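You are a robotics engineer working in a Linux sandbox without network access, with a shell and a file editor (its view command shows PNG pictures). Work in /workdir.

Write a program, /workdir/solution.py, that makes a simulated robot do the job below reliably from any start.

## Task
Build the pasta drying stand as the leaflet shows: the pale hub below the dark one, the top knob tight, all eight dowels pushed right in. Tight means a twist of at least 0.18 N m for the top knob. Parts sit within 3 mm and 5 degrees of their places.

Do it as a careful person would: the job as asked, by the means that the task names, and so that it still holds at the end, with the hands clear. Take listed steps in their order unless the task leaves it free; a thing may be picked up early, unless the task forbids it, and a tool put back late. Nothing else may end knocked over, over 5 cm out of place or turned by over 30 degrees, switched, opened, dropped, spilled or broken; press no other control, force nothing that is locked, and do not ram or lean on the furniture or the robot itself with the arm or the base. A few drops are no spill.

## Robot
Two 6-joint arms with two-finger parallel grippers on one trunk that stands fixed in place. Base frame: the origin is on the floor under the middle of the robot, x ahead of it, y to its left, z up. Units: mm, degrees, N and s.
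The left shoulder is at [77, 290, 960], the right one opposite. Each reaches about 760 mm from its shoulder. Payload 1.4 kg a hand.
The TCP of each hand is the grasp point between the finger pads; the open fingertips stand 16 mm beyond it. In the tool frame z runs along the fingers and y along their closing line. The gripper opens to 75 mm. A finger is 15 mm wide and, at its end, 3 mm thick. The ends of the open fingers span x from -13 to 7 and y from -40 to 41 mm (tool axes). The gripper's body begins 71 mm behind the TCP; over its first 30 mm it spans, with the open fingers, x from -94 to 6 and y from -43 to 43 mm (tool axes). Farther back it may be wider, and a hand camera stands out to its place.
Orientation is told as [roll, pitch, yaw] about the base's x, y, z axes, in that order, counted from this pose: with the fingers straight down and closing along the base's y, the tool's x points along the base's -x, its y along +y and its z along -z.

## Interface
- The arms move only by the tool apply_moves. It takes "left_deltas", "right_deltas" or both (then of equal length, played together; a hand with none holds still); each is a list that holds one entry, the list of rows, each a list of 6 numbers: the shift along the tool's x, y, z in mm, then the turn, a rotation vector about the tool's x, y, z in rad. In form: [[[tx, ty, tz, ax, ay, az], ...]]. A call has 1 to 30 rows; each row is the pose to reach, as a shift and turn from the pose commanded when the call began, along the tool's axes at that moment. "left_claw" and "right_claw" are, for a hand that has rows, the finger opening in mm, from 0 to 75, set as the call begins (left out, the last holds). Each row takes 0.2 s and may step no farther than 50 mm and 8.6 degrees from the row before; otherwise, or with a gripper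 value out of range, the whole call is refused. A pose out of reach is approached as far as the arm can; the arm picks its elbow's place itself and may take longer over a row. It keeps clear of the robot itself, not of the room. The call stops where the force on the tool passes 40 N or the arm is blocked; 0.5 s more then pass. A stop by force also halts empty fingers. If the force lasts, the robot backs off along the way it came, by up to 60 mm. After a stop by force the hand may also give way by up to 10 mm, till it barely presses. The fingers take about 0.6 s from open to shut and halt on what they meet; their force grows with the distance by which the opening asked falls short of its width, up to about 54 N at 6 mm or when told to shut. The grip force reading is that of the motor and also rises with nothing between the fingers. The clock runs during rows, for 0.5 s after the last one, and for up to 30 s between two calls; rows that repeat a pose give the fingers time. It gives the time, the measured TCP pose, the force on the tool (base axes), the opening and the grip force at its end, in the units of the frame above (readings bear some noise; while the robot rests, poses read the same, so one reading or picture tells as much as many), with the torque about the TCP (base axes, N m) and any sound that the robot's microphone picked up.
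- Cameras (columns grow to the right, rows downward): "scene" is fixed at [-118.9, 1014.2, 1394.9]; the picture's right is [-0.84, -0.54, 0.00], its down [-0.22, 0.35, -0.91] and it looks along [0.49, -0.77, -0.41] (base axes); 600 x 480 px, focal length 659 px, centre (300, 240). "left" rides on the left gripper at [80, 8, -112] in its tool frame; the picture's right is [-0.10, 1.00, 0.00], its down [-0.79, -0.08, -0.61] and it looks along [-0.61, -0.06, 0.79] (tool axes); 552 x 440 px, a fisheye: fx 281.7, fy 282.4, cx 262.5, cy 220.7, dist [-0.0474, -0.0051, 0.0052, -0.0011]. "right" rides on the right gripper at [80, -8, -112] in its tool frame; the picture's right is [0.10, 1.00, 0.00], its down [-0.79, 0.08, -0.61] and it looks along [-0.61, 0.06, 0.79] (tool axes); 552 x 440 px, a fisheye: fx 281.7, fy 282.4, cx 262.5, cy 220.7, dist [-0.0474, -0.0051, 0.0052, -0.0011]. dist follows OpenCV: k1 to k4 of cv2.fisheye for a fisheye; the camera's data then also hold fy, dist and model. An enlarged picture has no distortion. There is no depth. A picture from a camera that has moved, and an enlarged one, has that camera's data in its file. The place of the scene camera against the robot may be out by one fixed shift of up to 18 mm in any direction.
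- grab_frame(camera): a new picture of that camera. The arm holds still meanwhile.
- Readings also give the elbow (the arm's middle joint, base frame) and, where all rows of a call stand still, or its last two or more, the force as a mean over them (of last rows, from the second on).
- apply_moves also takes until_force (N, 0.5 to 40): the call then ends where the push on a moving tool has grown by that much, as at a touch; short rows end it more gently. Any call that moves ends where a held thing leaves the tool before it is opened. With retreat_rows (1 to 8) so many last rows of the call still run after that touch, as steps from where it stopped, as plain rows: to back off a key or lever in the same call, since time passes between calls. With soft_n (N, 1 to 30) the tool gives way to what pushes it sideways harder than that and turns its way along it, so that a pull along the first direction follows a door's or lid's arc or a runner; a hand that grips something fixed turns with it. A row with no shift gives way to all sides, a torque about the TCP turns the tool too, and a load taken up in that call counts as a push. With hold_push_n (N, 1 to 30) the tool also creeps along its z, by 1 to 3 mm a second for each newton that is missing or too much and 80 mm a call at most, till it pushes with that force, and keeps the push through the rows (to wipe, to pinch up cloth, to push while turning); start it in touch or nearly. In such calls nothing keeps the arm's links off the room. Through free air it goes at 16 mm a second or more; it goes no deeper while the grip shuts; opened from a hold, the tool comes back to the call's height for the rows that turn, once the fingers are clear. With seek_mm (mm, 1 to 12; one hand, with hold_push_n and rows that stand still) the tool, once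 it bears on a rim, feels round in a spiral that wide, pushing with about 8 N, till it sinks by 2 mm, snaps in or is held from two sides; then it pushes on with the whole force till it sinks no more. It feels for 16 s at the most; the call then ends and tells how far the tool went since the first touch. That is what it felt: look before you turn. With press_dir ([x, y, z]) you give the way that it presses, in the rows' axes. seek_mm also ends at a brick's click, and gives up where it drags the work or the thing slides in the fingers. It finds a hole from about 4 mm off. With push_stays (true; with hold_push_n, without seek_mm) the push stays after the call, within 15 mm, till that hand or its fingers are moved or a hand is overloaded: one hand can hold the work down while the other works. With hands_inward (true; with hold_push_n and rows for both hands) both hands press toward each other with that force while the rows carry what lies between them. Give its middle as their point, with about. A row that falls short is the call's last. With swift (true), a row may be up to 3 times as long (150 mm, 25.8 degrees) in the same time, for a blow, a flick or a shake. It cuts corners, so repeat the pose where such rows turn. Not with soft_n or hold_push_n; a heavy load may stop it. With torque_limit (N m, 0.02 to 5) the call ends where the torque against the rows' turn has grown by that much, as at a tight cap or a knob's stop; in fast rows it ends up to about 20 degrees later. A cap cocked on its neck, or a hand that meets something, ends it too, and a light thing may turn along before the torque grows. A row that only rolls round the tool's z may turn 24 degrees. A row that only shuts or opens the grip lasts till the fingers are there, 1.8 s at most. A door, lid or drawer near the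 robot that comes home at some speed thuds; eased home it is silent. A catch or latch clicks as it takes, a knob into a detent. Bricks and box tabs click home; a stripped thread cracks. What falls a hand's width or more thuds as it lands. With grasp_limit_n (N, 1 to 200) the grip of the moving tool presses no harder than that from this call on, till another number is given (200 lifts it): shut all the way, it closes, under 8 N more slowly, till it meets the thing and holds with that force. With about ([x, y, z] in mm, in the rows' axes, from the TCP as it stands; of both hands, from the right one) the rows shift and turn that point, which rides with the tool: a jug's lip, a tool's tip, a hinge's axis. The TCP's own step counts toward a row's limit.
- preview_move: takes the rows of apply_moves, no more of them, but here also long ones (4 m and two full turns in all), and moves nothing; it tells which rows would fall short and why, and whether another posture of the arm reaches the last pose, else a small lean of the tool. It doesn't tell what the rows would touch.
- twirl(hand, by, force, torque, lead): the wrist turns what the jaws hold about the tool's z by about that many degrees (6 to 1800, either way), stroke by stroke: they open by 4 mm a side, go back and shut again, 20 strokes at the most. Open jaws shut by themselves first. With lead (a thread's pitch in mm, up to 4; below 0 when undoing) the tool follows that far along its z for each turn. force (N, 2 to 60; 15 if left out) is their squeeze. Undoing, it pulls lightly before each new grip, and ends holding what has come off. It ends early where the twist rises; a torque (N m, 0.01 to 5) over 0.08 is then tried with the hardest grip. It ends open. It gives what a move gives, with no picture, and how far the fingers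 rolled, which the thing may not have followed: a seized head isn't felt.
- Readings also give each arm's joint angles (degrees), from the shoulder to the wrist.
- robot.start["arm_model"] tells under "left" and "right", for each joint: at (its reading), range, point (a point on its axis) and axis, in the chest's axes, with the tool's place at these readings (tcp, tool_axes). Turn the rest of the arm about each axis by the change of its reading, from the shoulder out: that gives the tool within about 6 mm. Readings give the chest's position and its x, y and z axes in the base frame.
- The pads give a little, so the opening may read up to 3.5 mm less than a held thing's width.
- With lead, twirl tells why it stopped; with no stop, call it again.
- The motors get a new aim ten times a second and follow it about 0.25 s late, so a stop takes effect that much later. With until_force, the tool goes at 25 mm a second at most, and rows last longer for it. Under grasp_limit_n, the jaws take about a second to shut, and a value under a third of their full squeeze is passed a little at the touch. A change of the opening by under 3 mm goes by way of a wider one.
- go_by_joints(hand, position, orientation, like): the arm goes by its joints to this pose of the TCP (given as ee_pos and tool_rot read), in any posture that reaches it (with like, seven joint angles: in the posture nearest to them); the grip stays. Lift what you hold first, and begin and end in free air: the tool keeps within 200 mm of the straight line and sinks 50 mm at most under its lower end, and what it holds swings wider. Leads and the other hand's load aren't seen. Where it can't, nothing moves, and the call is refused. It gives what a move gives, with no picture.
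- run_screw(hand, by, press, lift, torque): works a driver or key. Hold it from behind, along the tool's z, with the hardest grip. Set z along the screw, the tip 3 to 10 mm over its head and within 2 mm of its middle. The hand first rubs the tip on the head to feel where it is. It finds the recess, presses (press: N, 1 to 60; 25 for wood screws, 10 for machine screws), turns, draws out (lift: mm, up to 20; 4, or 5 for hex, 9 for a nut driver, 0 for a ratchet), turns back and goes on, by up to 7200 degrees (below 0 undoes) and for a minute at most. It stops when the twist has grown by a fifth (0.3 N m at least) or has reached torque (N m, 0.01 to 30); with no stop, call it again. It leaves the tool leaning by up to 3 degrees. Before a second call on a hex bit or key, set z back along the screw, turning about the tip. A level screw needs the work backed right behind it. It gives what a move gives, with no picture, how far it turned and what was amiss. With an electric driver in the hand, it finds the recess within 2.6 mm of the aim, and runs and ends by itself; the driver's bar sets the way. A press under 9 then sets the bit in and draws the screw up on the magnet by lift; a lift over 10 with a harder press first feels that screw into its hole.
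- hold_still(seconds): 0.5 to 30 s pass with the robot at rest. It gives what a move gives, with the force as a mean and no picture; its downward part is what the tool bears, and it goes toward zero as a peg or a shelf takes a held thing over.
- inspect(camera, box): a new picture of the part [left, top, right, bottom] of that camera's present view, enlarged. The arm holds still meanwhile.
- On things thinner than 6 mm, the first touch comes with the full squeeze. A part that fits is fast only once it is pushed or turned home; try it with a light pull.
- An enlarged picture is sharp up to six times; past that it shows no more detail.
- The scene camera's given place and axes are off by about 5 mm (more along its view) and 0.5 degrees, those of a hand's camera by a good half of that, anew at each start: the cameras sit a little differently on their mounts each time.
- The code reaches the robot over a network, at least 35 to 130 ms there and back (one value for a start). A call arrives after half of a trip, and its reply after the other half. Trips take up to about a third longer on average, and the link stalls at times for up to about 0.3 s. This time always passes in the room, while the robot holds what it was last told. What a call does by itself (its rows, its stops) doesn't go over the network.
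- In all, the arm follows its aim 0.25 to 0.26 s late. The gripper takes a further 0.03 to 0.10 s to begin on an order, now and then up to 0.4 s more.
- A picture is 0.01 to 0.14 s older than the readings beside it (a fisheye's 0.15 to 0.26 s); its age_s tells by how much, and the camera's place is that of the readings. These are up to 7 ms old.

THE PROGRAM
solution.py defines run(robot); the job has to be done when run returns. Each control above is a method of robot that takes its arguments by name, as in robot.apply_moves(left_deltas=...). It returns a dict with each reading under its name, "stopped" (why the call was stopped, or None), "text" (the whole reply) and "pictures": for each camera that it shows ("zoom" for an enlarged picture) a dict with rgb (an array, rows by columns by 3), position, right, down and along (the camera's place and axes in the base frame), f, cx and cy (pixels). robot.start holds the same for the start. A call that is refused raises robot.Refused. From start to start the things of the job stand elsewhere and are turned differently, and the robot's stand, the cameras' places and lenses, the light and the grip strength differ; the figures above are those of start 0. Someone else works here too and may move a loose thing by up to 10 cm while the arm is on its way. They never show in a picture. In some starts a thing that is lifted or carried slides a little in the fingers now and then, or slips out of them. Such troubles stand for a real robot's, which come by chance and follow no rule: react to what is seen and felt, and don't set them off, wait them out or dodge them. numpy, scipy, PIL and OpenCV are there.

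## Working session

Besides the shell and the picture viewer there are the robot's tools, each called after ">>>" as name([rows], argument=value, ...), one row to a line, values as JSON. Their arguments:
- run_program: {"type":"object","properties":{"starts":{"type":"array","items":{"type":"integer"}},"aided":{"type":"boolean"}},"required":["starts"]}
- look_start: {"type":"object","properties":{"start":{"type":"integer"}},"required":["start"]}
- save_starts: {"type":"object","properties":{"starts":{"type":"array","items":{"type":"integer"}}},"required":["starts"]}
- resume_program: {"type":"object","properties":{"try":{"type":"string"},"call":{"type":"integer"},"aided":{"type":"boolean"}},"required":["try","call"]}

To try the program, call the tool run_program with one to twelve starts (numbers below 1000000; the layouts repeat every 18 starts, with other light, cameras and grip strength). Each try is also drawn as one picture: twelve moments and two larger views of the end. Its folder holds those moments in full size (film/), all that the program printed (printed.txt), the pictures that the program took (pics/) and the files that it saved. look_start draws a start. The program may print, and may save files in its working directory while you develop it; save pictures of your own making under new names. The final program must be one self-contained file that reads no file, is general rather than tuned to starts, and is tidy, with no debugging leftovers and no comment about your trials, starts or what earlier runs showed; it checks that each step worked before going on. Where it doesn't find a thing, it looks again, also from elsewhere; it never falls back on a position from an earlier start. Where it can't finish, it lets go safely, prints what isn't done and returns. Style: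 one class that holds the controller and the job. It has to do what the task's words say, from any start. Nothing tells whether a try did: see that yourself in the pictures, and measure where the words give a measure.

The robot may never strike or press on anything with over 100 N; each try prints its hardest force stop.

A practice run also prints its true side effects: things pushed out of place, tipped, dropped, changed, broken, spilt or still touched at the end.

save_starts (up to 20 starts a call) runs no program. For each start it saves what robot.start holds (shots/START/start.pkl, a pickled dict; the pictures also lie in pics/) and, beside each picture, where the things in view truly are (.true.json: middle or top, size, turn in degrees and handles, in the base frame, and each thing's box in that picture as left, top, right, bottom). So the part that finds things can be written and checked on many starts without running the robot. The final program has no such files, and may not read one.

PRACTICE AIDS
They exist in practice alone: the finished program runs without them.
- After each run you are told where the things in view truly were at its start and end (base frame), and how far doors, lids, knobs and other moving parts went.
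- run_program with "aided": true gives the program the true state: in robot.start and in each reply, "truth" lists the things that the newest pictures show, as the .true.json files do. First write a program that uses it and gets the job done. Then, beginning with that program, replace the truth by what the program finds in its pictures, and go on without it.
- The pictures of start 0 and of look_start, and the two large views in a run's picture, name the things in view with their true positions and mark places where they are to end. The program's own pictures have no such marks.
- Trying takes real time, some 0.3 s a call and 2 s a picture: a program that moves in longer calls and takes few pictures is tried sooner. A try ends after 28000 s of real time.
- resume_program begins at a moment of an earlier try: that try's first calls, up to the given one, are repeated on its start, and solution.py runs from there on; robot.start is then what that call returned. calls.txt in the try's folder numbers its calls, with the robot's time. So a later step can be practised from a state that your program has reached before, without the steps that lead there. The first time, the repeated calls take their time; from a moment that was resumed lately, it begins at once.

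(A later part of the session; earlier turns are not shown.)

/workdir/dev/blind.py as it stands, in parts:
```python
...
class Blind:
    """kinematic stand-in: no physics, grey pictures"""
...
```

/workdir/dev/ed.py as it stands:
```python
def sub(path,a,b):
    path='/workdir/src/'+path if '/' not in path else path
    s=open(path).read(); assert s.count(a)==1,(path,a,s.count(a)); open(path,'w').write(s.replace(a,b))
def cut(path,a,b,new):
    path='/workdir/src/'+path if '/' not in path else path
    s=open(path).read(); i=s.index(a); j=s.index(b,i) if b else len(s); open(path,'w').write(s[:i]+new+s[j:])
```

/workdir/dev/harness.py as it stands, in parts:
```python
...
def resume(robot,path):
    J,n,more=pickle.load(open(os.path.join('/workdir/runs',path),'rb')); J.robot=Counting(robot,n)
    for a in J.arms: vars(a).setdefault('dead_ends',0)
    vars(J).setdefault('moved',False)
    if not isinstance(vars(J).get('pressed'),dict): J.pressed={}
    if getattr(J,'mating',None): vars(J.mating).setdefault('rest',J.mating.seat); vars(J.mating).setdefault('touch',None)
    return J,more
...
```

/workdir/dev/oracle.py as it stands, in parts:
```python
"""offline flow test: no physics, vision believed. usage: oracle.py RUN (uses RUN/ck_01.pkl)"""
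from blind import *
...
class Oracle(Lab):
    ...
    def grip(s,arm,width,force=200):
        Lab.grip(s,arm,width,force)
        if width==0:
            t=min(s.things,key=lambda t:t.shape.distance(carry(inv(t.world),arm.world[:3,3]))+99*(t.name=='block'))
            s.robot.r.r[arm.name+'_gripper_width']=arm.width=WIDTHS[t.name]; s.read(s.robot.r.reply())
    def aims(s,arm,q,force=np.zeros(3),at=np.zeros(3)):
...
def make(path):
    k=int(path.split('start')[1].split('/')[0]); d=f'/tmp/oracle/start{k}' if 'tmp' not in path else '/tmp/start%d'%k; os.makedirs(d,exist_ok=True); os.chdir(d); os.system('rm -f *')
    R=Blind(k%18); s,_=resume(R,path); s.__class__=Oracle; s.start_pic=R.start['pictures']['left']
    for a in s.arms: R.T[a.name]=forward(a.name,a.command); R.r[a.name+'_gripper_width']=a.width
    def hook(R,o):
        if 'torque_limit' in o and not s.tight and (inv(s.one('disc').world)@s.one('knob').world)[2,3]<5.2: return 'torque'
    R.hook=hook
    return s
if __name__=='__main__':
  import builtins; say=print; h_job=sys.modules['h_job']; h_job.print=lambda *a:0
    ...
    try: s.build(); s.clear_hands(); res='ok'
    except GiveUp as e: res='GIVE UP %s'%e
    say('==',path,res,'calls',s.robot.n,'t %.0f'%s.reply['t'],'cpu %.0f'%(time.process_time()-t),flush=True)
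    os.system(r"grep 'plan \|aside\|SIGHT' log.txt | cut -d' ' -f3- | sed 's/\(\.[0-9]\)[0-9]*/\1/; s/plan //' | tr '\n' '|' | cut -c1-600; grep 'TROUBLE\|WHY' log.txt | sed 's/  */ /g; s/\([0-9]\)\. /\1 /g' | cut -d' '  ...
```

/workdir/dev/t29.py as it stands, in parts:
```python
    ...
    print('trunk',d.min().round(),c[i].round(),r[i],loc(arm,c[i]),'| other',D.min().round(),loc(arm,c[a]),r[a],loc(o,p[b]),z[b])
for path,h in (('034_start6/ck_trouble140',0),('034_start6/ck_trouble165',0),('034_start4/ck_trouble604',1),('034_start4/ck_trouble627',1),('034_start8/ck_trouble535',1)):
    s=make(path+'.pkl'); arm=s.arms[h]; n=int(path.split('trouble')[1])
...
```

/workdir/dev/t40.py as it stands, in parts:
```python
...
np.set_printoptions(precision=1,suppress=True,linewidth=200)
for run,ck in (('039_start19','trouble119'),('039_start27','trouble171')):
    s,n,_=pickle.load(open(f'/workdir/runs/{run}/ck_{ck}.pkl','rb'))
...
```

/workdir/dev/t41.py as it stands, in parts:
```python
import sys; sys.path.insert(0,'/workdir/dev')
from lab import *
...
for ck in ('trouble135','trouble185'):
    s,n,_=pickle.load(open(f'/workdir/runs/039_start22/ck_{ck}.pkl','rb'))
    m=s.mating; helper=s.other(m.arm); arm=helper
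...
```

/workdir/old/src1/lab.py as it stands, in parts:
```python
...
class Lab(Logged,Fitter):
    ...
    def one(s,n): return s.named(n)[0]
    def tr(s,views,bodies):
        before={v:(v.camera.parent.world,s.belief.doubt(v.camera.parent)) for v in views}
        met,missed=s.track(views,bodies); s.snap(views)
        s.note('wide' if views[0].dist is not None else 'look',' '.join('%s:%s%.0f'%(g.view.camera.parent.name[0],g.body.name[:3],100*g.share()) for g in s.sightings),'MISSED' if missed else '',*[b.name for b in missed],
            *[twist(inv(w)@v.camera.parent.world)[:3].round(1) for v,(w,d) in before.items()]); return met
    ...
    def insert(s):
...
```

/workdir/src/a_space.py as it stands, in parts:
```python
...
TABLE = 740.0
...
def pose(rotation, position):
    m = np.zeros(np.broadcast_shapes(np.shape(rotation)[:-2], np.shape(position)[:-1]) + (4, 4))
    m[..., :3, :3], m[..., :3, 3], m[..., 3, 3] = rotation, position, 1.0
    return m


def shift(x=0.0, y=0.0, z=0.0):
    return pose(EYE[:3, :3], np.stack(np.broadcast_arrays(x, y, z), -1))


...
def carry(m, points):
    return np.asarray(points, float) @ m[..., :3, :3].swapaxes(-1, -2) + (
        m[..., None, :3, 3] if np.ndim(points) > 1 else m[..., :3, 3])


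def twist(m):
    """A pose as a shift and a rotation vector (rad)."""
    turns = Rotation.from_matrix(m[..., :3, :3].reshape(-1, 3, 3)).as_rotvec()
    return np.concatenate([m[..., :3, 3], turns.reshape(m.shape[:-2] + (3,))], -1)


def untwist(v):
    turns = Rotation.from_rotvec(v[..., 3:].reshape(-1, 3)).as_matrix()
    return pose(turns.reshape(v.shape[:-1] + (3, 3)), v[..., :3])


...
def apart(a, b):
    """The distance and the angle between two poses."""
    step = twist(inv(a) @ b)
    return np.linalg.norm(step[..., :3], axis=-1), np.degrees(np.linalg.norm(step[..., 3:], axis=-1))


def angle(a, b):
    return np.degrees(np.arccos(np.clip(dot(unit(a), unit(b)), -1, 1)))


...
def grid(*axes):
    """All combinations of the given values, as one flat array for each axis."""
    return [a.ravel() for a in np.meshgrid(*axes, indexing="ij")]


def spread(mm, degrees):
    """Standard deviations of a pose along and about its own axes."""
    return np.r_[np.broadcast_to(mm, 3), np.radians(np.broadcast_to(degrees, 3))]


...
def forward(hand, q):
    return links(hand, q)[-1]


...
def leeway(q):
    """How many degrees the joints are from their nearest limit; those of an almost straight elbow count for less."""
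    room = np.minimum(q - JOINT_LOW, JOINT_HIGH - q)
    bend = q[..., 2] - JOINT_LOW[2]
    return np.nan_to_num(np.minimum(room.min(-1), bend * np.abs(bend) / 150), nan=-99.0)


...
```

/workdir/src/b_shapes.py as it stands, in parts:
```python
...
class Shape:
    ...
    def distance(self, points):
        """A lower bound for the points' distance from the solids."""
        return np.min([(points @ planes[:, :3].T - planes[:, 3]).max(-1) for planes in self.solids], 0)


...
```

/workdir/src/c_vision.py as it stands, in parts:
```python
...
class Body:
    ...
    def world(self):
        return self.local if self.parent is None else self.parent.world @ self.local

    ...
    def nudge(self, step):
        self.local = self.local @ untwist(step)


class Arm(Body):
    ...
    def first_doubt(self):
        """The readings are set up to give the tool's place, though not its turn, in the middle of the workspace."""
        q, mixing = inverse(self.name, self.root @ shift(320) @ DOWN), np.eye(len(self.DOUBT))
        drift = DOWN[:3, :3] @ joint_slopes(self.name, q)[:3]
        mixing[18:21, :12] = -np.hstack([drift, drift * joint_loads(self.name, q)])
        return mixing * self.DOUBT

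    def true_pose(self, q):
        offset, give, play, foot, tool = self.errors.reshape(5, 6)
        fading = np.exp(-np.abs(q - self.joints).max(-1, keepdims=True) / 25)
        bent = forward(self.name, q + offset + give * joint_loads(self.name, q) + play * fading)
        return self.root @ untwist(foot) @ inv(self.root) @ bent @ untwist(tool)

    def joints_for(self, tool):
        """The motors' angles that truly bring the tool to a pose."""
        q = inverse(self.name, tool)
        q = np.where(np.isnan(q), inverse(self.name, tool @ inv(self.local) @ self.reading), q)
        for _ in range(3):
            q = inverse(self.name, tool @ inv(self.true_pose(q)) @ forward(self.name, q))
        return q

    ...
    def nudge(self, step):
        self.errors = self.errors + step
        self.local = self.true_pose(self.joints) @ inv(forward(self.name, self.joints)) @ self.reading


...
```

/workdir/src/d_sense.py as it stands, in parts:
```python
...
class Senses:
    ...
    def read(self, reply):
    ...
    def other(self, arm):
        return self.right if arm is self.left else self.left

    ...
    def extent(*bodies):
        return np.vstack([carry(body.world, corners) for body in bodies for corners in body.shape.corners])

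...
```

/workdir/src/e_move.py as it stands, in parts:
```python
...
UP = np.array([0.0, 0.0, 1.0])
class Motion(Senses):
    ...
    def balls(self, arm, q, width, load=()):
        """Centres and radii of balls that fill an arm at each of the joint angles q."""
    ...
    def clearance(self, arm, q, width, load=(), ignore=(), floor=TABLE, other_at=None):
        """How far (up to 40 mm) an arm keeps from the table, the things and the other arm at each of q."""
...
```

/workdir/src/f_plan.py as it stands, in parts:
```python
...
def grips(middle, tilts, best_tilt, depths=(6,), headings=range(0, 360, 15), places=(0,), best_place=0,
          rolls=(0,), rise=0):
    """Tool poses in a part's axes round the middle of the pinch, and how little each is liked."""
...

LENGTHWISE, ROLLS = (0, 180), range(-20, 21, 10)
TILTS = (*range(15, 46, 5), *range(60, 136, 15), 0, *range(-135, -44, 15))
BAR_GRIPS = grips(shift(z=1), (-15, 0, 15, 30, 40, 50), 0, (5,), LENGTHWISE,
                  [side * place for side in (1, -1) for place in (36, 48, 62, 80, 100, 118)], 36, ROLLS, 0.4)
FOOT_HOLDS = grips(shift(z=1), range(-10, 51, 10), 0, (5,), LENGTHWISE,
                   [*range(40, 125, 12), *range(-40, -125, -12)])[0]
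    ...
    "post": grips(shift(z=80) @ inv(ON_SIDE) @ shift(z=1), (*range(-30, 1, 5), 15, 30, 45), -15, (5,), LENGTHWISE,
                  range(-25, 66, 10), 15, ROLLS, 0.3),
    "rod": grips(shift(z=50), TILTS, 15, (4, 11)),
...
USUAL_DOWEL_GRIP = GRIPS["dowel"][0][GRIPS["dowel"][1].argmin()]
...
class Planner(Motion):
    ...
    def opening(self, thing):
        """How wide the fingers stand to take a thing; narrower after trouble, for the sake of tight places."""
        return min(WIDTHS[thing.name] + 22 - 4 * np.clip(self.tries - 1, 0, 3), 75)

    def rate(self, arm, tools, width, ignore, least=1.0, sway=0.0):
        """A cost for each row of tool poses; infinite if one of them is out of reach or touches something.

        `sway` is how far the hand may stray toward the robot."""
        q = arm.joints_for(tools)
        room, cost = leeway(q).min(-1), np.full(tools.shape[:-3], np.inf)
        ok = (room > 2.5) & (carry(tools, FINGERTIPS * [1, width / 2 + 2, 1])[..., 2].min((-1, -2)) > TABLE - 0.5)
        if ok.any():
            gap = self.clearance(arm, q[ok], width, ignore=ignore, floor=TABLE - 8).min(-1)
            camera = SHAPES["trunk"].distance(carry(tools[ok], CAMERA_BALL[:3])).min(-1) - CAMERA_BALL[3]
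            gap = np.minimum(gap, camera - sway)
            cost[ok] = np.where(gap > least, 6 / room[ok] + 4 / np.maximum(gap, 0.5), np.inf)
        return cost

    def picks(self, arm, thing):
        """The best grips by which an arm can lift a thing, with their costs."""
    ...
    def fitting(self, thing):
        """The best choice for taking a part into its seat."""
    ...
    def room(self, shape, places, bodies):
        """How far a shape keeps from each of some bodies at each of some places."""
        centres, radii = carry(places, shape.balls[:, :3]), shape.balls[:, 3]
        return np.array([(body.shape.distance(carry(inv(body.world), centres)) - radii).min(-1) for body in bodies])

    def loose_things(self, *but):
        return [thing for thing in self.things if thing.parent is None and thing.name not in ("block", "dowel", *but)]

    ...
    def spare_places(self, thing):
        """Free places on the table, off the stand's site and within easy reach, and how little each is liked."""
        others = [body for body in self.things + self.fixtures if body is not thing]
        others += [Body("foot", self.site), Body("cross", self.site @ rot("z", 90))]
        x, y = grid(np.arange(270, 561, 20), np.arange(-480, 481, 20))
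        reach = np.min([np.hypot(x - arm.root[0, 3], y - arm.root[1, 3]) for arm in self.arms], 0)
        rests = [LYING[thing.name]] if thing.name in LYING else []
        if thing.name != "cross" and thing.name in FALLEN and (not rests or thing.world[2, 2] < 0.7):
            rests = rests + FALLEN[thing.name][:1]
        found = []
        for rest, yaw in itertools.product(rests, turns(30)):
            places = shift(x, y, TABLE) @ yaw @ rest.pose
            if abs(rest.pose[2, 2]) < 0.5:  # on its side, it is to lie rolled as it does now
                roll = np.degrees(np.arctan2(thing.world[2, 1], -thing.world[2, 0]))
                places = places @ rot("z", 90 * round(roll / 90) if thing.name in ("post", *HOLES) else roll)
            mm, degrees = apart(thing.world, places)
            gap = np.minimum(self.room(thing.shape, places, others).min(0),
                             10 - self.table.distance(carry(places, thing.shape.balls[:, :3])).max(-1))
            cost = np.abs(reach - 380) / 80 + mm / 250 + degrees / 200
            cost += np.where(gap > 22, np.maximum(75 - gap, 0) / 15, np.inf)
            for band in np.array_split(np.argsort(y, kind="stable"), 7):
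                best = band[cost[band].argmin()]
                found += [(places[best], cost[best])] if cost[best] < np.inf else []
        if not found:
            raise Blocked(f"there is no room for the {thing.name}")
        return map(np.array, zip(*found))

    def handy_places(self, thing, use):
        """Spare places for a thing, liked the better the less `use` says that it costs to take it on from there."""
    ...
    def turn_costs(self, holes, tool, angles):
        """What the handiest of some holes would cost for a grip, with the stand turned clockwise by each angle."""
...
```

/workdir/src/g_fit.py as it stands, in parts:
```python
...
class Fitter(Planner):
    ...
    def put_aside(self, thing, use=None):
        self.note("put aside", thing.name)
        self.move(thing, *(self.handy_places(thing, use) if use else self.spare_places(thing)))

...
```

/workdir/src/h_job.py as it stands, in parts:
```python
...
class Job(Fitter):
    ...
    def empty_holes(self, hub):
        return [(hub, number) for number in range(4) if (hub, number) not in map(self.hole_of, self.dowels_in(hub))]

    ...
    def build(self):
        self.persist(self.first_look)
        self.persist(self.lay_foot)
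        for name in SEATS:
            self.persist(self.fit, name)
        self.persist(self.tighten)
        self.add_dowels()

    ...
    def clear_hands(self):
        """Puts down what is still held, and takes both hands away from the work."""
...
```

```bash
cd /workdir && cat > dev/stress.py <<'EOF'
"""oracle flow with random perturbations. usage: stress.py SEED [last step count]; layout = SEED % 18"""
from oracle import *
import exp6
RUNS={0:'039_start18',1:'039_start19',2:'038_start2',3:'037_start3',4:'039_start22',5:'038_start5',6:'038_start6',7:'033_start7',8:'034_start8',9:'039_start27',10:'035_start10',11:'035_start11',12:'035_start12',13:'037_start13',14:'038_start14',15:'035_start15',16:'037_start16',17:'037_start17'}
class Stress(Oracle):
    def note(s,kind,*w):
        Oracle.note(s,kind,*w)
        if kind=='play': s.j3=min(s.j3,(round(w[0].joints[2],1),s.robot.n))
    def check_hold(s,arm):
        t=arm.held; big=3 if s.rng.random()<.1 else 1
        t.local=untwist(s.rng.normal(0,1,6)*spread((1.2,0,1.2),(0.3,1.5,0.3))*big)@t.local
        Oracle.check_hold(s,arm)
    def present(s,m):
        Oracle.present(s,m)
        if m.thing.name!='dowel':
            f=s.one('foot'); f.local=f.local@untwist(s.rng.normal(0,1,6)*spread((2.5,2.5,0),(0,0,2)))
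    def reach(s,arm,tools):
        q=Oracle.reach(s,arm,tools)
        if (leeway(arm.joints_for(tools))<1).any(): s.note('SOFT',arm.name,apart(arm.true_pose(q),tools)[0].max().round(1),apart(arm.true_pose(q),tools)[1].max().round(1),[f.name for f in traceback.extract_stack()[-6:-1]])
        return q
def make2(seed):
    k=seed%18; d=f'/tmp/stress/start{seed}'; os.makedirs(d,exist_ok=True); os.chdir(d); os.system('rm -f *')
    R=Blind(k); s,_=resume(R,RUNS[k]+'/ck_01.pkl'); s.__class__=Stress; s.start_pic=R.start['pictures']['left']; s.j3=(999,0)
    s.rng=rng=np.random.default_rng(seed)
    for a in s.arms:
        R.T[a.name]=forward(a.name,a.command); R.r[a.name+'_gripper_width']=a.width
        a.errors=a.first_doubt()@rng.normal(0,.8,len(a.errors)); a.nudge(0)
    for t in s.loose_things(): t.local=shift(*rng.normal(0,2,2))@t.local
    moved=''
    if rng.random()<.5:
        t=s.loose_things()[rng.integers(len(s.loose_things()))]
        for _ in range(50):
            a=rng.uniform(0,6.3); p=shift(*(rng.uniform(40,100)*np.array([np.cos(a),np.sin(a)])))@t.local@(rot('z',rng.uniform(-20,20)) if t.name!='post' else EYE)
            if s.room(t.shape,p,[b for b in s.things+s.fixtures if b is not t]).min()>12 and s.table.distance(carry(p,t.shape.balls[:,:3])).max()<-15:
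                t.local=p; moved=f'{t.name}->{p[:2,3].round()}'; break
    def hook(R,o):
        if 'torque_limit' in o and not s.tight and (inv(s.one('disc').world)@s.one('knob').world)[2,3]<5.2: return 'torque'
    R.hook=hook
    return s,moved
if __name__=='__main__':
    say=print; sys.modules['h_job'].print=lambda *a:0
    s,moved=make2(int(sys.argv[1])); t=time.process_time()
    try: s.build(); s.clear_hands(); res='ok'
    except GiveUp as e: res='GIVE UP %s'%e
    L=open('log.txt').read().split('\n'); tr=[re.sub(r'\s+',' ',l)[:170] for l in L if 'TROUBLE' in l or 'WHY' in l]; soft=[l for l in L if 'SOFT' in l]
    say('==',sys.argv[1],'L%d'%(int(sys.argv[1])%18),res,moved,'calls',s.robot.n,'cpu %.0f'%(time.process_time()-t),'j3',s.j3,'aside',[l.split()[-1] for l in L if 'put aside' in l and 'TROUBLE' not in l],'soft',len(soft),[l for l in L if ' site ' in l][:1] and re.sub(r'\s+',' ',[l for l in L if ' site ' in l][0].split('site')[1]),'\n   '.join(['']+tr[:5]+soft[:1]),flush=True)
EOF
cat > dev/st.sh <<'EOF'
#!/bin/bash
# st.sh FROM TO OUT
cd /workdir; seq $1 $2 | xargs -P2 -I{} sh -c "nice -n 19 timeout 900 python3 dev/stress.py {} >> $3 2>&1 || echo '== {} TIMEOUT/CRASH' >> $3"
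EOF
rm -f /tmp/st1.txt; timeout 570 bash dev/st.sh 0 17 /tmp/st1.txt; cut -c1-230 /tmp/st1.txt
```

```text
== 0 L0 GIVE UP the cross cannot be moved  calls 93 cpu 28 j3 (np.float64(63.0), 68) aside ['cross', 'cross', 'cross', 'cross', 'cross', 'cross', 'cross', 'cross', 'cross', 'cross', 'cross', 'cross'] soft 0  9.599828027929647 [460
   93 23.1 TROUBLE the cross cannot be moved Blocked < fit put_aside move
   93 23.1 TROUBLE the cross cannot be moved Blocked < fit put_aside move
   93 23.1 TROUBLE the cross cannot be moved Blocked < fit put_aside move
   93 23.1 TROUBLE the cross cannot be moved Blocked < fit put_aside move
   93 23.1 TROUBLE the cross cannot be moved Blocked < fit put_aside move
== 1 L1 GIVE UP the post cannot be moved  calls 201 cpu 31 j3 (np.float64(49.1), 91) aside ['post', 'post', 'post', 'post', 'post', 'post', 'post', 'post', 'post', 'post', 'post', 'post'] soft 0  6.738067893696273 [385. -45. -60.]
   201 136.3 TROUBLE the post does not go in Blocked < fit
   201 136.3 TROUBLE the post cannot be moved Blocked < fit put_aside move
   201 136.3 TROUBLE the post cannot be moved Blocked < fit put_aside move
   201 136.3 TROUBLE the post cannot be moved Blocked < put_aside move
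   201 136.3 TROUBLE the post cannot be moved Blocked < fit put_aside move
== 2 L2 ok spacer->[345. -79.] calls 1245 cpu 76 j3 (np.float64(38.0), 1160) aside ['post'] soft 0  9.1067382058786 [430. 0. -90.] 
== 3 L3 ok  calls 1190 cpu 72 j3 (np.float64(46.8), 159) aside [] soft 0  6.122331877851529 [ 415. 15. -165.] 
== 5 L5 ok  calls 1224 cpu 63 j3 (np.float64(47.7), 253) aside ['post'] soft 0  5.010330464022313 [415. -45. 60.] 
== 4 L4 ok spacer->[433. 198.] calls 1172 cpu 77 j3 (np.float64(30.4), 1097) aside [] soft 1  5.37435824404948 [ 370. 60. -150.] 
   1100 1283.8 SOFT right 0.0 0.0 ['face_hole', 'stroke', 'reach_knob', 'slide', 'follow']
== 6 L6 ok foot->[370.  79.] calls 1184 cpu 65 j3 (np.float64(50.5), 539) aside [] soft 0  3.133586132137143 [370. 15. -60.] 
== 7 L7 ok  calls 1206 cpu 75 j3 (np.float64(48.3), 86) aside ['cross'] soft 0  3.963746560981206 [ 370. 15. -135.] 
== 8 L8 ok disc->[ 487. -452.] calls 1214 cpu 86 j3 (np.float64(49.3), 565) aside ['cross'] soft 0  6.015478511866088 [400. 0. 135.] 
== 9 L9 ok  calls 1217 cpu 107 j3 (np.float64(53.4), 75) aside ['disc'] soft 0  7.853637663606962 [ 355. -15. -135.] 
/workdir/src/f_plan.py:276: RuntimeWarning: invalid value encountered in arcsin
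  cost += np.abs(np.degrees(np.arcsin(tools[:, 0, 2, 1]))) / 60 + 9 * (tools[:, 0, 2, 2] > 0)
== 10 L10 GIVE UP the hole for a dowel cannot be reached  calls 645 cpu 59 j3 (np.float64(47.3), 211) aside [] soft 0  1.4855733716796145 [355. -45. 15.] 
   642 791.3 TROUBLE the hole for a dowel cannot be reached Blocked < add_dowel face_hole
   645 794.7 TROUBLE the hole for a dowel cannot be reached Blocked < add_dowel face_hole
   645 794.7 TROUBLE the hole for a dowel cannot be reached Blocked < add_dowel face_hole
   645 794.7 TROUBLE the hole for a dowel cannot be reached Blocked < add_dowel face_hole
   645 794.7 TROUBLE the hole for a dowel cannot be reached Blocked < add_dowel face_hole
== 11 L11 ok  calls 1219 cpu 81 j3 (np.float64(46.3), 171) aside [] soft 0  6.903919124345574 [ 400. 30. -120.] 
== 12 L12 ok  calls 1181 cpu 78 j3 (np.float64(33.8), 638) aside [] soft 0  8.082970245155519 [415. -30. 135.] 
== 13 L13 ok  calls 1232 cpu 58 j3 (np.float64(39.6), 136) aside ['post', 'spacer'] soft 0  12.314740846879637 [ 445. -45. -135.] 
== 14 L14 ok  calls 1194 cpu 80 j3 (np.float64(49.1), 536) aside [] soft 0  5.951856226512623 [415. -30. 15.] 
== 15 L15 ok  calls 1185 cpu 55 j3 (np.float64(49.0), 950) aside [] soft 0  3.0344414991584414 [367.7 -76.42 -85.6 ] 
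```

```bash
cd /workdir && cat > dev/t42.py <<'EOF'
from stress import *
np.set_printoptions(precision=1,suppress=True,linewidth=200)
def load(seed,ck=None):
    import glob
    f=f'/tmp/stress/start{seed}/ck_{ck}.pkl' if ck else sorted(glob.glob(f'/tmp/stress/start{seed}/ck_trouble*'),key=os.path.getmtime)[0]
    import __main__; __main__.Stress=Stress
    return pickle.load(open(f,'rb'))[0]
if __name__=='__main__':
    s=load(0); t=s.one('cross'); print(t.world[:3,3],twist(t.world)[5]*57.3)
    for o in s.things: print(o.name,o.world[:2,3],end='; ')
    for arm in s.arms:
        tools,cost=GRIPS['cross']; lifted = shift(z=np.array([0, 20, HOVER])) @ (t.world @ tools)[:, None]
        q=arm.joints_for(lifted); room=leeway(q).min(-1); i=np.argsort(-room)[:8]
        print(arm.name,room[i],s.clearance(arm,q[i],66,ignore=(t,s.other(arm)),floor=TABLE-8).min(-1)); print(q[i[:3],-1]); print(len(s.picks(arm,t)[0]), s.picks(arm,t)[1][:5])
    pl,li=s.handy_places(t,lambda th:s.fitting(th).cost); print(len(pl),np.sort(li)[:5],s.fitting(t).cost)
    s=load(1); t=s.one('post'); print('L1',s.mating, s.one('foot').world[:2,3], [a.held and a.held.name for a in s.arms], s.left.joints,s.right.joints)
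EOF
python3 dev/t42.py; grep -v "play\|felt\|look\|wide" /tmp/stress/start1/log.txt | cut -c1-150 | tail -24 | head -14
```

```text
[687.9 -44.4 755. ] -82.85881003451227
spacer [ 534.8 -166.6]; knob [ 387.7 -406. ]; disc [ 494.4 -444.4]; dark [ 486.6 -338. ]; foot [460. -30.]; pale [ 394.9 -292.9]; dowel [509.  338.4]; dowel [468.3 349.3]; dowel [427.4 360.2]; cross [687.9 -44.4]; block [ 717.1 -285.1]; rod [ 717.2 -285.3]; post [ 414.6 -227.7]; dowel [631.4 305.8]; dowel [590.6 316.6]; dowel [549.8 327.4]; dowel [713.  284.1]; dowel [672.2 294.9]; left [  3.7   1.9   0.4   0.  -99.  -99.  -99.  -99. ] [-4.2 -4.1  8.9  9.4  nan  nan  nan  nan]
[[ 13.9  72.   39.5  29.6  51.2 -65. ]
 [ 15.6  75.3  33.   31.7  52.3 -63.4]
 [ 16.6  77.8  23.8  43.3  61.8 -65.4]]
0 []
right [-99. -99. -99. -99. -99. -99. -99. -99.] [nan nan nan nan nan nan nan nan]
[[nan nan nan nan nan nan]
 [nan nan nan nan nan nan]
 [nan nan nan nan nan nan]]
0 []
4 [inf inf inf inf] inf
L1 None [382.6 -43. ] [None, 'post'] [ 62.2  11.7 114.5  28.8 128.7  83.3] [  16.1   48.8   71.5   87.7   18.  -117.7]
201 136.3 put aside post
201 136.3 TROUBLE the post cannot be moved Blocked < put_aside move
201 136.3 plan post None inf
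201 136.3 put aside post
201 136.3 TROUBLE the post cannot be moved Blocked < fit put_aside move
201 136.3 plan post None inf
201 136.3 put aside post
201 136.3 TROUBLE the post cannot be moved Blocked < fit put_aside move
201 136.3 put aside post
201 136.3 TROUBLE the post cannot be moved Blocked < put_aside move
201 136.3 plan post None inf
201 136.3 put aside post
201 136.3 TROUBLE the post cannot be moved Blocked < fit put_aside move
201 136.3 plan post None inf
```

```bash
cd /workdir && cat /tmp/st1.txt | tail -3 | cut -c1-200; cat > dev/t43.py <<'EOF'
from stress import *
np.set_printoptions(precision=1,suppress=True,linewidth=200)
for k in range(18):
    R=Blind(k); s,_=resume(R,RUNS[k]+'/ck_01.pkl'); out=[]
    for t in s.things:
        if t.name=='block': continue
        best=(-99,0)
        for arm in (s.arms if t.name!='dowel' else [s.left]):
            tools,cost=GRIPS[t.name]; lifted = shift(z=np.array([0, 20, HOVER])) @ (t.world @ tools)[:, None]
            q=arm.joints_for(lifted); room=leeway(q).min(-1); ok=(room>-1)&(carry(lifted, FINGERTIPS * [1, s.opening(t) / 2 + 2, 1])[..., 2].min((-1, -2)) > TABLE - 0.5)
            if ok.any():
                c=s.clearance(arm,q[ok],s.opening(t),ignore=(t,s.other(arm)),floor=TABLE-8).min(-1)
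                if (c>1).any(): best=max(best,(room[ok][c>1].max(),(room[ok][c>1]>2.5).sum()))
        if best[0]<9: out.append('%s%s %.1f/%d'%(t.name,t.world[:2,3].round(),*best))
    print(k,*out,flush=True)
EOF
python3 dev/t43.py
```

```text
== 14 L14 ok  calls 1194 cpu 80 j3 (np.float64(49.1), 536) aside [] soft 0  5.951856226512623 [415. -30. 15.] 
== 15 L15 ok  calls 1185 cpu 55 j3 (np.float64(49.0), 950) aside [] soft 0  3.0344414991584414 [367.7 -76.42 -85.6 ] 
== 16 L16 ok spacer->[ 435. -407.] calls 1186 cpu 59 j3 (np.float64(46.7), 63) aside [] soft 0  1.2252612265600669 [385. -15. 0.] 
0 cross[686. -43.] 3.5/1
1
2
3
4
5
6
7
8
9
10
11
12
13 dowel[294.  35.] -99.0/0
14
15
16
17
```

```bash
cd /workdir && cat > dev/t44.py <<'EOF'
from t42 import *
s=load(0); t=s.one('cross'); arm=s.left
print(arm.errors[:6], [ (f.name,s.extent(f).min(0),s.extent(f).max(0)) for f in s.fixtures if f.name=='leaflet'])
for rolls in ((-20,-10,0,10,20),(-30,30),(-40,40)):
  for places in ((118,-118),(100,-100)):
    tilts=(15,30,40,50,60)
    tools,cost=grips(shift(z=1), tilts, 0, (5,), LENGTHWISE,places, 36, rolls, 0.4)
    P=np.transpose(grid(tilts,(5,),LENGTHWISE,places,rolls))
    lifted = shift(z=np.array([0, 20, HOVER])) @ (t.world @ tools)[:, None]
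    q=arm.joints_for(lifted); room=leeway(q).min(-1)
    for i in np.argsort(-room)[:5]:
        if room[i]>-1:
            al=s.things+s.fixtures+[s.right]
            c=[(round(float(s.clearance(arm,q[i],66,ignore=[o for o in al if o is not b],floor=TABLE-8).min()),1),b.name) for b in al if b is not t]
            print(P[i],'room %.1f'%room[i],q[i,:,2],sorted(c)[:2],'tips',(carry(lifted[i,0], FINGERTIPS * [1, 35, 1])[..., 2].min()-TABLE).round(1))
EOF
python3 dev/t44.py; grep -n "plan cross\|put aside\|pick error cross\|held error" runs/039_start18/log.txt | head -8 | cut -c1-120; grep -n '"cross"\|"foot"' src/b_shapes.py | head
```

```text
[ 0.1 -0.1  0.3  0.2 -0.8  1. ] [('leaflet', array([ 784., -459.,  740.]), array([ 877.,  -24., 1060.]))]
[  60    5    0 -118   20] room 5.9 [45.6 46.2 46. ] [(-21.6, 'dowel'), (-6.8, 'block')] tips 1.6
[  50    5    0 -118   20] room 3.7 [41.  40.8 39.5] [(-4.2, 'dowel'), (1.6, 'rails')] tips 0.8
[  40    5    0 -118   20] room 0.4 [30.  28.5 23.8] [(8.9, 'block'), (8.9, 'dark')] tips 0.2
[  60    5    0 -100   20] room 4.3 [41.5 42.2 42. ] [(-10.4, 'dowel'), (-6.8, 'block')] tips 1.6
[  50    5    0 -100   20] room 1.9 [35.  34.8 33. ] [(-4.1, 'dowel'), (9.4, 'block')] tips 0.7
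[  60    5    0 -118   30] room 13.8 [61.5 62.2 62.4] [(-20.0, 'dowel'), (-6.1, 'rails')] tips 0.9
[  50    5    0 -118   30] room 13.3 [60.9 61.1 60.7] [(-0.9, 'dowel'), (4.3, 'rails')] tips 0.1
[  40    5    0 -118   30] room 10.7 [57.3 57.1 56.2] [(8.1, 'block'), (8.1, 'dark')] tips -0.4
[  30    5    0 -118   30] room 6.6 [49.8 49.1 47.5] [(7.9, 'block'), (7.9, 'dark')] tips -0.5
[  60    5    0 -100   30] room 12.0 [58.5 59.2 59.5] [(-10.9, 'dowel'), (-2.1, 'block')] tips 0.9
[  50    5    0 -100   30] room 11.3 [57.3 57.6 57.1] [(-2.0, 'dowel'), (8.6, 'block')] tips 0.1
[  40    5    0 -100   30] room 8.4 [52.7 52.5 51.5] [(8.1, 'block'), (8.1, 'dark')] tips -0.4
[  30    5    0 -100   30] room 4.0 [43.2 42.4 40.4] [(7.9, 'block'), (7.9, 'dark')] tips -0.5
[  50    5    0 -118   40] room 21.7 [73.  73.5 73.6] [(1.9, 'dowel'), (6.7, 'rails')] tips 0.3
[  60    5    0 -118   40] room 20.7 [71.7 72.6 73.2] [(-16.1, 'dowel'), (-6.6, 'rails')] tips 1.0
[  40    5    0 -118   40] room 20.5 [71.5 71.8 71.5] [(8.1, 'block'), (8.1, 'dark')] tips -0.1
[  30    5    0 -118   40] room 16.9 [67.  67.  66.3] [(7.9, 'block'), (7.9, 'dark')] tips -0.3
[  15    5    0 -118   40] room 8.1 [52.4 52.1 50.9] [(8.1, 'block'), (8.1, 'dark')] tips 0.1
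[  50    5    0 -100   40] room 19.4 [69.9 70.5 70.6] [(0.2, 'dowel'), (8.5, 'block')] tips 0.3
[  60    5    0 -100   40] room 18.7 [69.  69.9 70.5] [(-11.0, 'dowel'), (2.1, 'dowel')] tips 1.0
[  40    5    0 -100   40] room 17.9 [67.8 68.1 67.8] [(8.1, 'block'), (8.1, 'dark')] tips -0.1
[  30    5    0 -100   40] room 14.0 [62.4 62.4 61.8] [(7.9, 'block'), (7.9, 'dark')] tips -0.3
[  15    5    0 -100   40] room 4.8 [44.7 44.3 42.9] [(8.1, 'block'), (8.1, 'dark')] tips 0.1
66:80 99.7 held error [-0.57  0.08  0.04 -0.29  0.42  0.29]
80:93 116.3 plan cross left 7.820945518864101
81:93 116.3 put aside cross
90:102 128.0 pick error cross [-0.17 -0.67  0.16 -0.32  0.02  0.05]
95:107 132.3 held error [ -3.58   2.17  -3.49   9.18  -1.4  -10.73]
109:121 150.3 plan cross left 2.023876810568555
119:132 165.1 pick error cross [-1.28 -0.59 -1.71 -0.06 -0.03 -0.02]
124:137 169.2 held error [-1.44 -0.03 -1.75  0.06 -0.17 -0.05]
194:BARS, HUBS = ("foot", "cross"), ("pale", "dark")
196:    "foot": bar(True).round_hole(4.3, shift(105, 0, 15)),
197:    "cross": bar(False),
```

```bash
cd /workdir && cat > /tmp/e2.py <<'EOF'
import sys; sys.path.insert(0,'/workdir/dev')
from ed import *
sub('f_plan.py','''LENGTHWISE, ROLLS = (0, 180), range(-20, 21, 10)
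''','''LENGTHWISE = (0, 180)
''')
sub('f_plan.py','''for place in (36, 48, 62, 80, 100, 118)], 36, ROLLS, 0.4)''','''for place in (36, 48, 62, 80, 100, 118)], 36,
                  (-30, -25, *range(-20, 21, 10), 25, 30), 0.41)''')
sub('f_plan.py','range(-25, 66, 10), 15, ROLLS, 0.3)','range(-25, 66, 10), 15, range(-20, 21, 10), 0.3)')
sub('f_plan.py','''            if abs(rest.pose[2, 2]) < 0.5:  # on its side, it is to lie rolled as it does now
                roll = np.degrees(np.arctan2(thing.world[2, 1], -thing.world[2, 0]))
''','''            if abs(rest.pose[2, 2]) < 0.5:  # on its side, it is to lie with the hand on top, or rolled as it does now
                up = -thing.local[2] if thing.parent in self.arms else thing.world[2]
                roll = np.degrees(np.arctan2(up[1], -up[0]))
''')
sub('f_plan.py','np.abs(np.degrees(np.arcsin(tools[:, 0, 2, 1]))) / 60','np.abs(angle(tools[:, 0, :3, 1], UP) - 90) / 60')
sub('f_plan.py','ok = (room > 2.5) &','ok = (room > 1.2) &')
EOF
python3 /tmp/e2.py; grep -v "play\|felt\|look\|wide" /tmp/stress/start1/log.txt | grep "plan post\|aside" | head -3;  grep -v "play\|felt\|look\|wide" /tmp/stress/start10/log.txt | cut -c1-250 | grep -B6 -m1 -A4 TROUBLE; cat > dev/t45.py <<'EOF'
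from t42 import *
s=load(10); hub=s.one('pale'); print(s.one('foot').world[:2,3], s.feeder.name,s.left.errors[:6],s.right.errors[:6])
print(s.turn_costs(s.empty_holes(hub),USUAL_DOWEL_GRIP,np.arange(0,90,15)))
EOF
python3 dev/t45.py
```

```text
67 61.0 put aside post
180 108.5 plan post right 4.637369624388022
201 136.3 plan post None inf
630 773.2 stroke 100 True [0.0, 0.01, 0.0]
634 778.3 stand [355.01 -44.89   9.56] knob [  0.    -0.   265.72]
634 778.3 gap -0.28056795237853294
637 785.7 stroke 40 True [0.0, 0.01, 0.0]
642 791.3 DONE tighten cpu 45 06:37
642 791.3 face [nan nan nan nan nan nan nan nan nan nan nan nan nan nan nan nan nan nan nan nan nan nan nan nan]
642 791.3 TROUBLE the hole for a dowel cannot be reached Blocked < add_dowel face_hole
645 794.7 face [nan nan nan nan nan nan nan nan nan nan nan nan nan nan nan nan nan nan nan nan nan nan nan nan]
645 794.7 TROUBLE the hole for a dowel cannot be reached Blocked < add_dowel face_hole
645 794.7 face [nan nan nan nan nan nan nan nan nan nan nan nan nan nan nan nan nan nan nan nan nan nan nan nan]
645 794.7 TROUBLE the hole for a dowel cannot be reached Blocked < add_dowel face_hole
[355.  -44.9] left [-0.4 -0.3 -0.3  0.5 -0.4  0.4] [-0.1 -0.9  0.1 -0.3  0.1  4.3]
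[0.9 1.  0.9 0.8 0.5 0.5]
```

```bash
cd /workdir && cat > dev/t46.py <<'EOF'
from t42 import *
import glob
for run in ('039_start18','038_start14'):
    f=sorted(glob.glob(f'/workdir/runs/{run}/ck_[0-9]*'))[-1]; s=pickle.load(open(f,'rb'))[0]
    print(f,max(np.abs(t.world[:3,:3]@t.world[:3,:3].T-np.eye(3)).max() for t in s.things+list(s.arms)))
EOF
python3 dev/t46.py; sed -i 's/^    def hook(R,o):/    import stress\n    def hook(R,o):/; s/^    import stress$//' dev/stress.py; rm -f /tmp/st2.txt; for s in 0 1 10 17; do echo $s; done | xargs -P2 -I{} sh -c "timeout 400 python3 dev/stress.py {} >> /tmp/st2.txt 2>&1"; cut -c1-230 /tmp/st2.txt
```

```text
/workdir/runs/039_start18/ck_28.pkl 6.006306563222097e-14
/workdir/runs/038_start14/ck_28.pkl 4.18554080283684e-14
== 1 L1 GIVE UP the post cannot be moved  calls 201 cpu 40 j3 (np.float64(49.1), 91) aside ['post', 'post', 'post', 'post', 'post', 'post', 'post', 'post', 'post', 'post', 'post', 'post'] soft 0  6.738067893696273 [385. -45. -60.]
   201 136.3 TROUBLE the post does not go in Blocked < fit
   201 136.3 TROUBLE the post cannot be moved Blocked < fit put_aside move
   201 136.3 TROUBLE the post cannot be moved Blocked < fit put_aside move
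   201 136.3 TROUBLE the post cannot be moved Blocked < put_aside move
   201 136.3 TROUBLE the post cannot be moved Blocked < fit put_aside move
== 0 L0 ok  calls 1216 cpu 80 j3 (np.float64(41.8), 94) aside ['cross'] soft 0  9.599828027929647 [460. -30. 165.] 
== 10 L10 ok  calls 1175 cpu 88 j3 (np.float64(47.3), 211) aside [] soft 0  1.4855733716796145 [355. -45. 15.] 
== 17 L17 ok disc->[396.  16.] calls 1212 cpu 76 j3 (np.float64(40.9), 533) aside [] soft 0  7.644749598630494 [ 340. 120. -105.] 
```

```bash
cd /workdir && cat > dev/t47.py <<'EOF'
from t42 import *
s=load(1); t=s.one('post'); arm=s.right
print('grip',twist(inv(t.local))/spread(1,1)); print(inv(t.local)); print(arm.joints, s.one('foot').world[:2,3])
host,seats,mouth,depth=SEATS['post']
ways = np.vstack([shift(z=np.array([0, depth, depth + 35])),[shift(-45, 0, 15)]])
for seat in seats:
    q=arm.joints_for(s.one('foot').world@seat@ways@inv(t.local)); print(leeway(q), q[1])
pl,li=s.spare_places(t); print(len(pl))
tools=shift(z=np.array([0, HOVER])) @ pl[:, None]@inv(t.local)
q=arm.joints_for(tools); room=leeway(q).min(-1); tips=carry(tools, FINGERTIPS * [1, 22, 1])[..., 2].min((-1, -2))-TABLE
print(room); print(tips)
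ok=room>1; print(s.clearance(arm,q[ok],40,ignore=(t,s.left),floor=TABLE-8).min(-1))
EOF
python3 dev/t47.py; grep -A14 "plan post" /tmp/stress/start1/log.txt | head -40 | cut -c1-160 | grep -v "wide\|look"
```

```text
grip [ -9.6   0.1  96.5   0.2 103.6  -1.5]
[[-0.2  0.   1.  -9.6]
 [-0.   1.  -0.   0.1]
 [-1.  -0.  -0.2 96.5]
 [ 0.   0.   0.   1. ]]
[  16.1   48.8   71.5   87.7   18.  -117.7] [382.6 -43. ]
[-42.8 -48.  -99.  -99. ] [ 59.3  77.8  28.9 136.  145.3 155.6]
[ 6.2  7.6 10.8 -2.7] [ 46.8   6.  157.4 -61.6 107.    1.9]
[-16.4 -16.5 -16.5 -28.6] [  16.3   49.4   77.7   91.1   17.4 -134.5]
[-99. -99. -99. -99.] [nan nan nan nan nan nan]
30
[-99.  -99.  -99.  -99.  -99.  -99.  -99.  -99.  -99.  -99.  -99.  -99.  -52.4 -99.  -99.  -99.  -30.5 -99.  -99.  -11.1 -99.  -99.  -99.  -99.  -35.9 -99.  -99.  -99.  -99.  -99. ]
[5.9 5.9 5.9 5.9 5.9 5.9 5.9 5.9 5.9 5.9 5.9 5.9 5.9 5.9 5.9 5.9 5.9 5.9 5.9 5.9 5.9 5.9 5.9 5.9 5.9 5.9 5.9 5.9 5.9 5.9]
[]
180 108.5 plan post right 4.637369624388022
181 113.7 play l 23  F [0. 0. 0.] w 62.0 at [270.  382.4 993.3] 
182 118.3 play r 20 {'right_claw': 48.0} F [ 0. -0. -1.] w 48.0 at [ 524.3 -432.9  809.5] 
186 120.2 play r 4  F [ 0. -0. -1.] w 48.0 at [ 524.3 -432.9  772.5] 
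189 121.9 play r 3  F [ 0. -0. -1.] w 48.0 at [ 524.2 -433.1  764.5] 
189 121.9 pick error post [ 0.15 -0.05  0.09  0.28 -0.45  0.02]
190 122.7 play r 1 {'grasp_limit_n': 200, 'right_claw': 0.0} F [ 0. -0. -1.] w 0.0 at [ 524.2 -433.1  764.5] 
191 124.3 play r 5  F [ 0. -0. -1.] w 26 at [ 524.2 -433.1  809.5] 
194 124.8 held error [ -0.8   -0.82   2.28 -18.23  -1.51  -5.6 ]
195 128.6 play r 16  F [ 0. -0. -1.] w 26 at [ 405.6 -360.1 1003.9] 
196 132.4 play r 16  F [ 0. -0. -1.] w 26 at [408.3 -49.5 911.8] 
197 135.8 play l 14 {'left_claw': 75.0} F [0. 0. 0.] w 75.0 at [306.2 -27.7 917.4] 
201 136.3 SEEN [10.67  2.41 17.32 -6.32 -2.07 -4.9 ] [0.1 0.1 0.1 0.  0.  0. ] foot [386.6 -43.5]
201 136.3 TROUBLE the post does not go in Blocked < fit
201 136.3 plan post None inf
201 136.3 put aside post
201 136.3 TROUBLE the post cannot be moved Blocked < fit put_aside move
201 136.3 plan post None inf
201 136.3 put aside post
201 136.3 TROUBLE the post cannot be moved Blocked < fit put_aside move
201 136.3 put aside post
201 136.3 TROUBLE the post cannot be moved Blocked < put_aside move
201 136.3 plan post None inf
201 136.3 put aside post
201 136.3 TROUBLE the post cannot be moved Blocked < fit put_aside move
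201 136.3 plan post None inf
201 136.3 put aside post
201 136.3 TROUBLE the post cannot be moved Blocked < fit put_aside move
201 136.3 put aside post
201 136.3 TROUBLE the post cannot be moved Blocked < put_aside move
201 136.3 plan post None inf
201 136.3 put aside post
201 136.3 TROUBLE the post cannot be moved Blocked < fit put_aside move
201 136.3 plan post None inf
201 136.3 put aside post
201 136.3 TROUBLE the post cannot be moved Blocked < fit put_aside move
201 136.3 put aside post
201 136.3 TROUBLE the post cannot be moved Blocked < put_aside move
201 136.3 plan post None inf
201 136.3 put aside post
```

```bash
cd /workdir && cat >> dev/t47.py <<'EOF'
print(np.c_[pl[:,:2,3],np.degrees(np.arctan2(pl[:,1,2],pl[:,0,2])),q[:,0]][np.argsort(pl[:,1,3])][:12])
for o in s.things: print(o.name,o.world[:2,3],end='; ')
s0=load(1,'02'); p=s0.one('post').world; print(p[:3,3],np.degrees(np.arctan2(p[1,2],p[0,2])))
EOF
python3 dev/t47.py | tail -14
```

```text
[]
[[ 658.3 -522.5  150.   -18.3   50.3   88.8   25.2   90.8 -170.4]
 [ 441.7 -482.5   30.     nan    nan    nan    nan    nan    nan]
 [ 405.  -480.     0.     nan    nan    nan    nan    nan    nan]
 [ 575.  -480.   180.   -30.5   37.4  112.8   16.1   81.1  148.5]
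 [ 658.3 -357.5 -150.   -19.9   53.3   82.8   33.8   77.8  129.1]
 [ 550.   -65.    90.     nan    nan    nan    nan    nan    nan]
 [ 612.5  -48.3  120.     nan    nan    nan    nan    nan    nan]
 [ 612.5   -8.3  120.     nan    nan    nan    nan    nan    nan]
 [ 550.    -5.    90.     nan    nan    nan    nan    nan    nan]
 [ 658.3   -2.5  150.     nan    nan    nan    nan    nan    nan]
 [ 598.3   97.5  150.     nan    nan    nan    nan    nan    nan]
 [ 412.5  111.7  120.     nan    nan    nan    nan    nan    nan]]
post [396.4 -49. ]; cross [382.6 -43. ]; dowel [391.7 392.1]; dowel [349.6 386.9]; knob [ 400.5 -428.9]; spacer [ 402.3 -341. ]; pale [ 365.9 -268.4]; dowel [517.4 407.5]; dowel [559.2 412.9]; dowel [433.7 397.3]; dowel [475.4 402.7]; disc [ 604.9 -189. ]; dark [ 475.8 -238.4]; block [ 563.  -275.8]; rod [ 562.9 -276. ]; dowel [601.5 417.6]; foot [382.6 -43. ]; dowel [643.2 423.1]; [375.8 -75.1 753.3] -6.392614965795388
```

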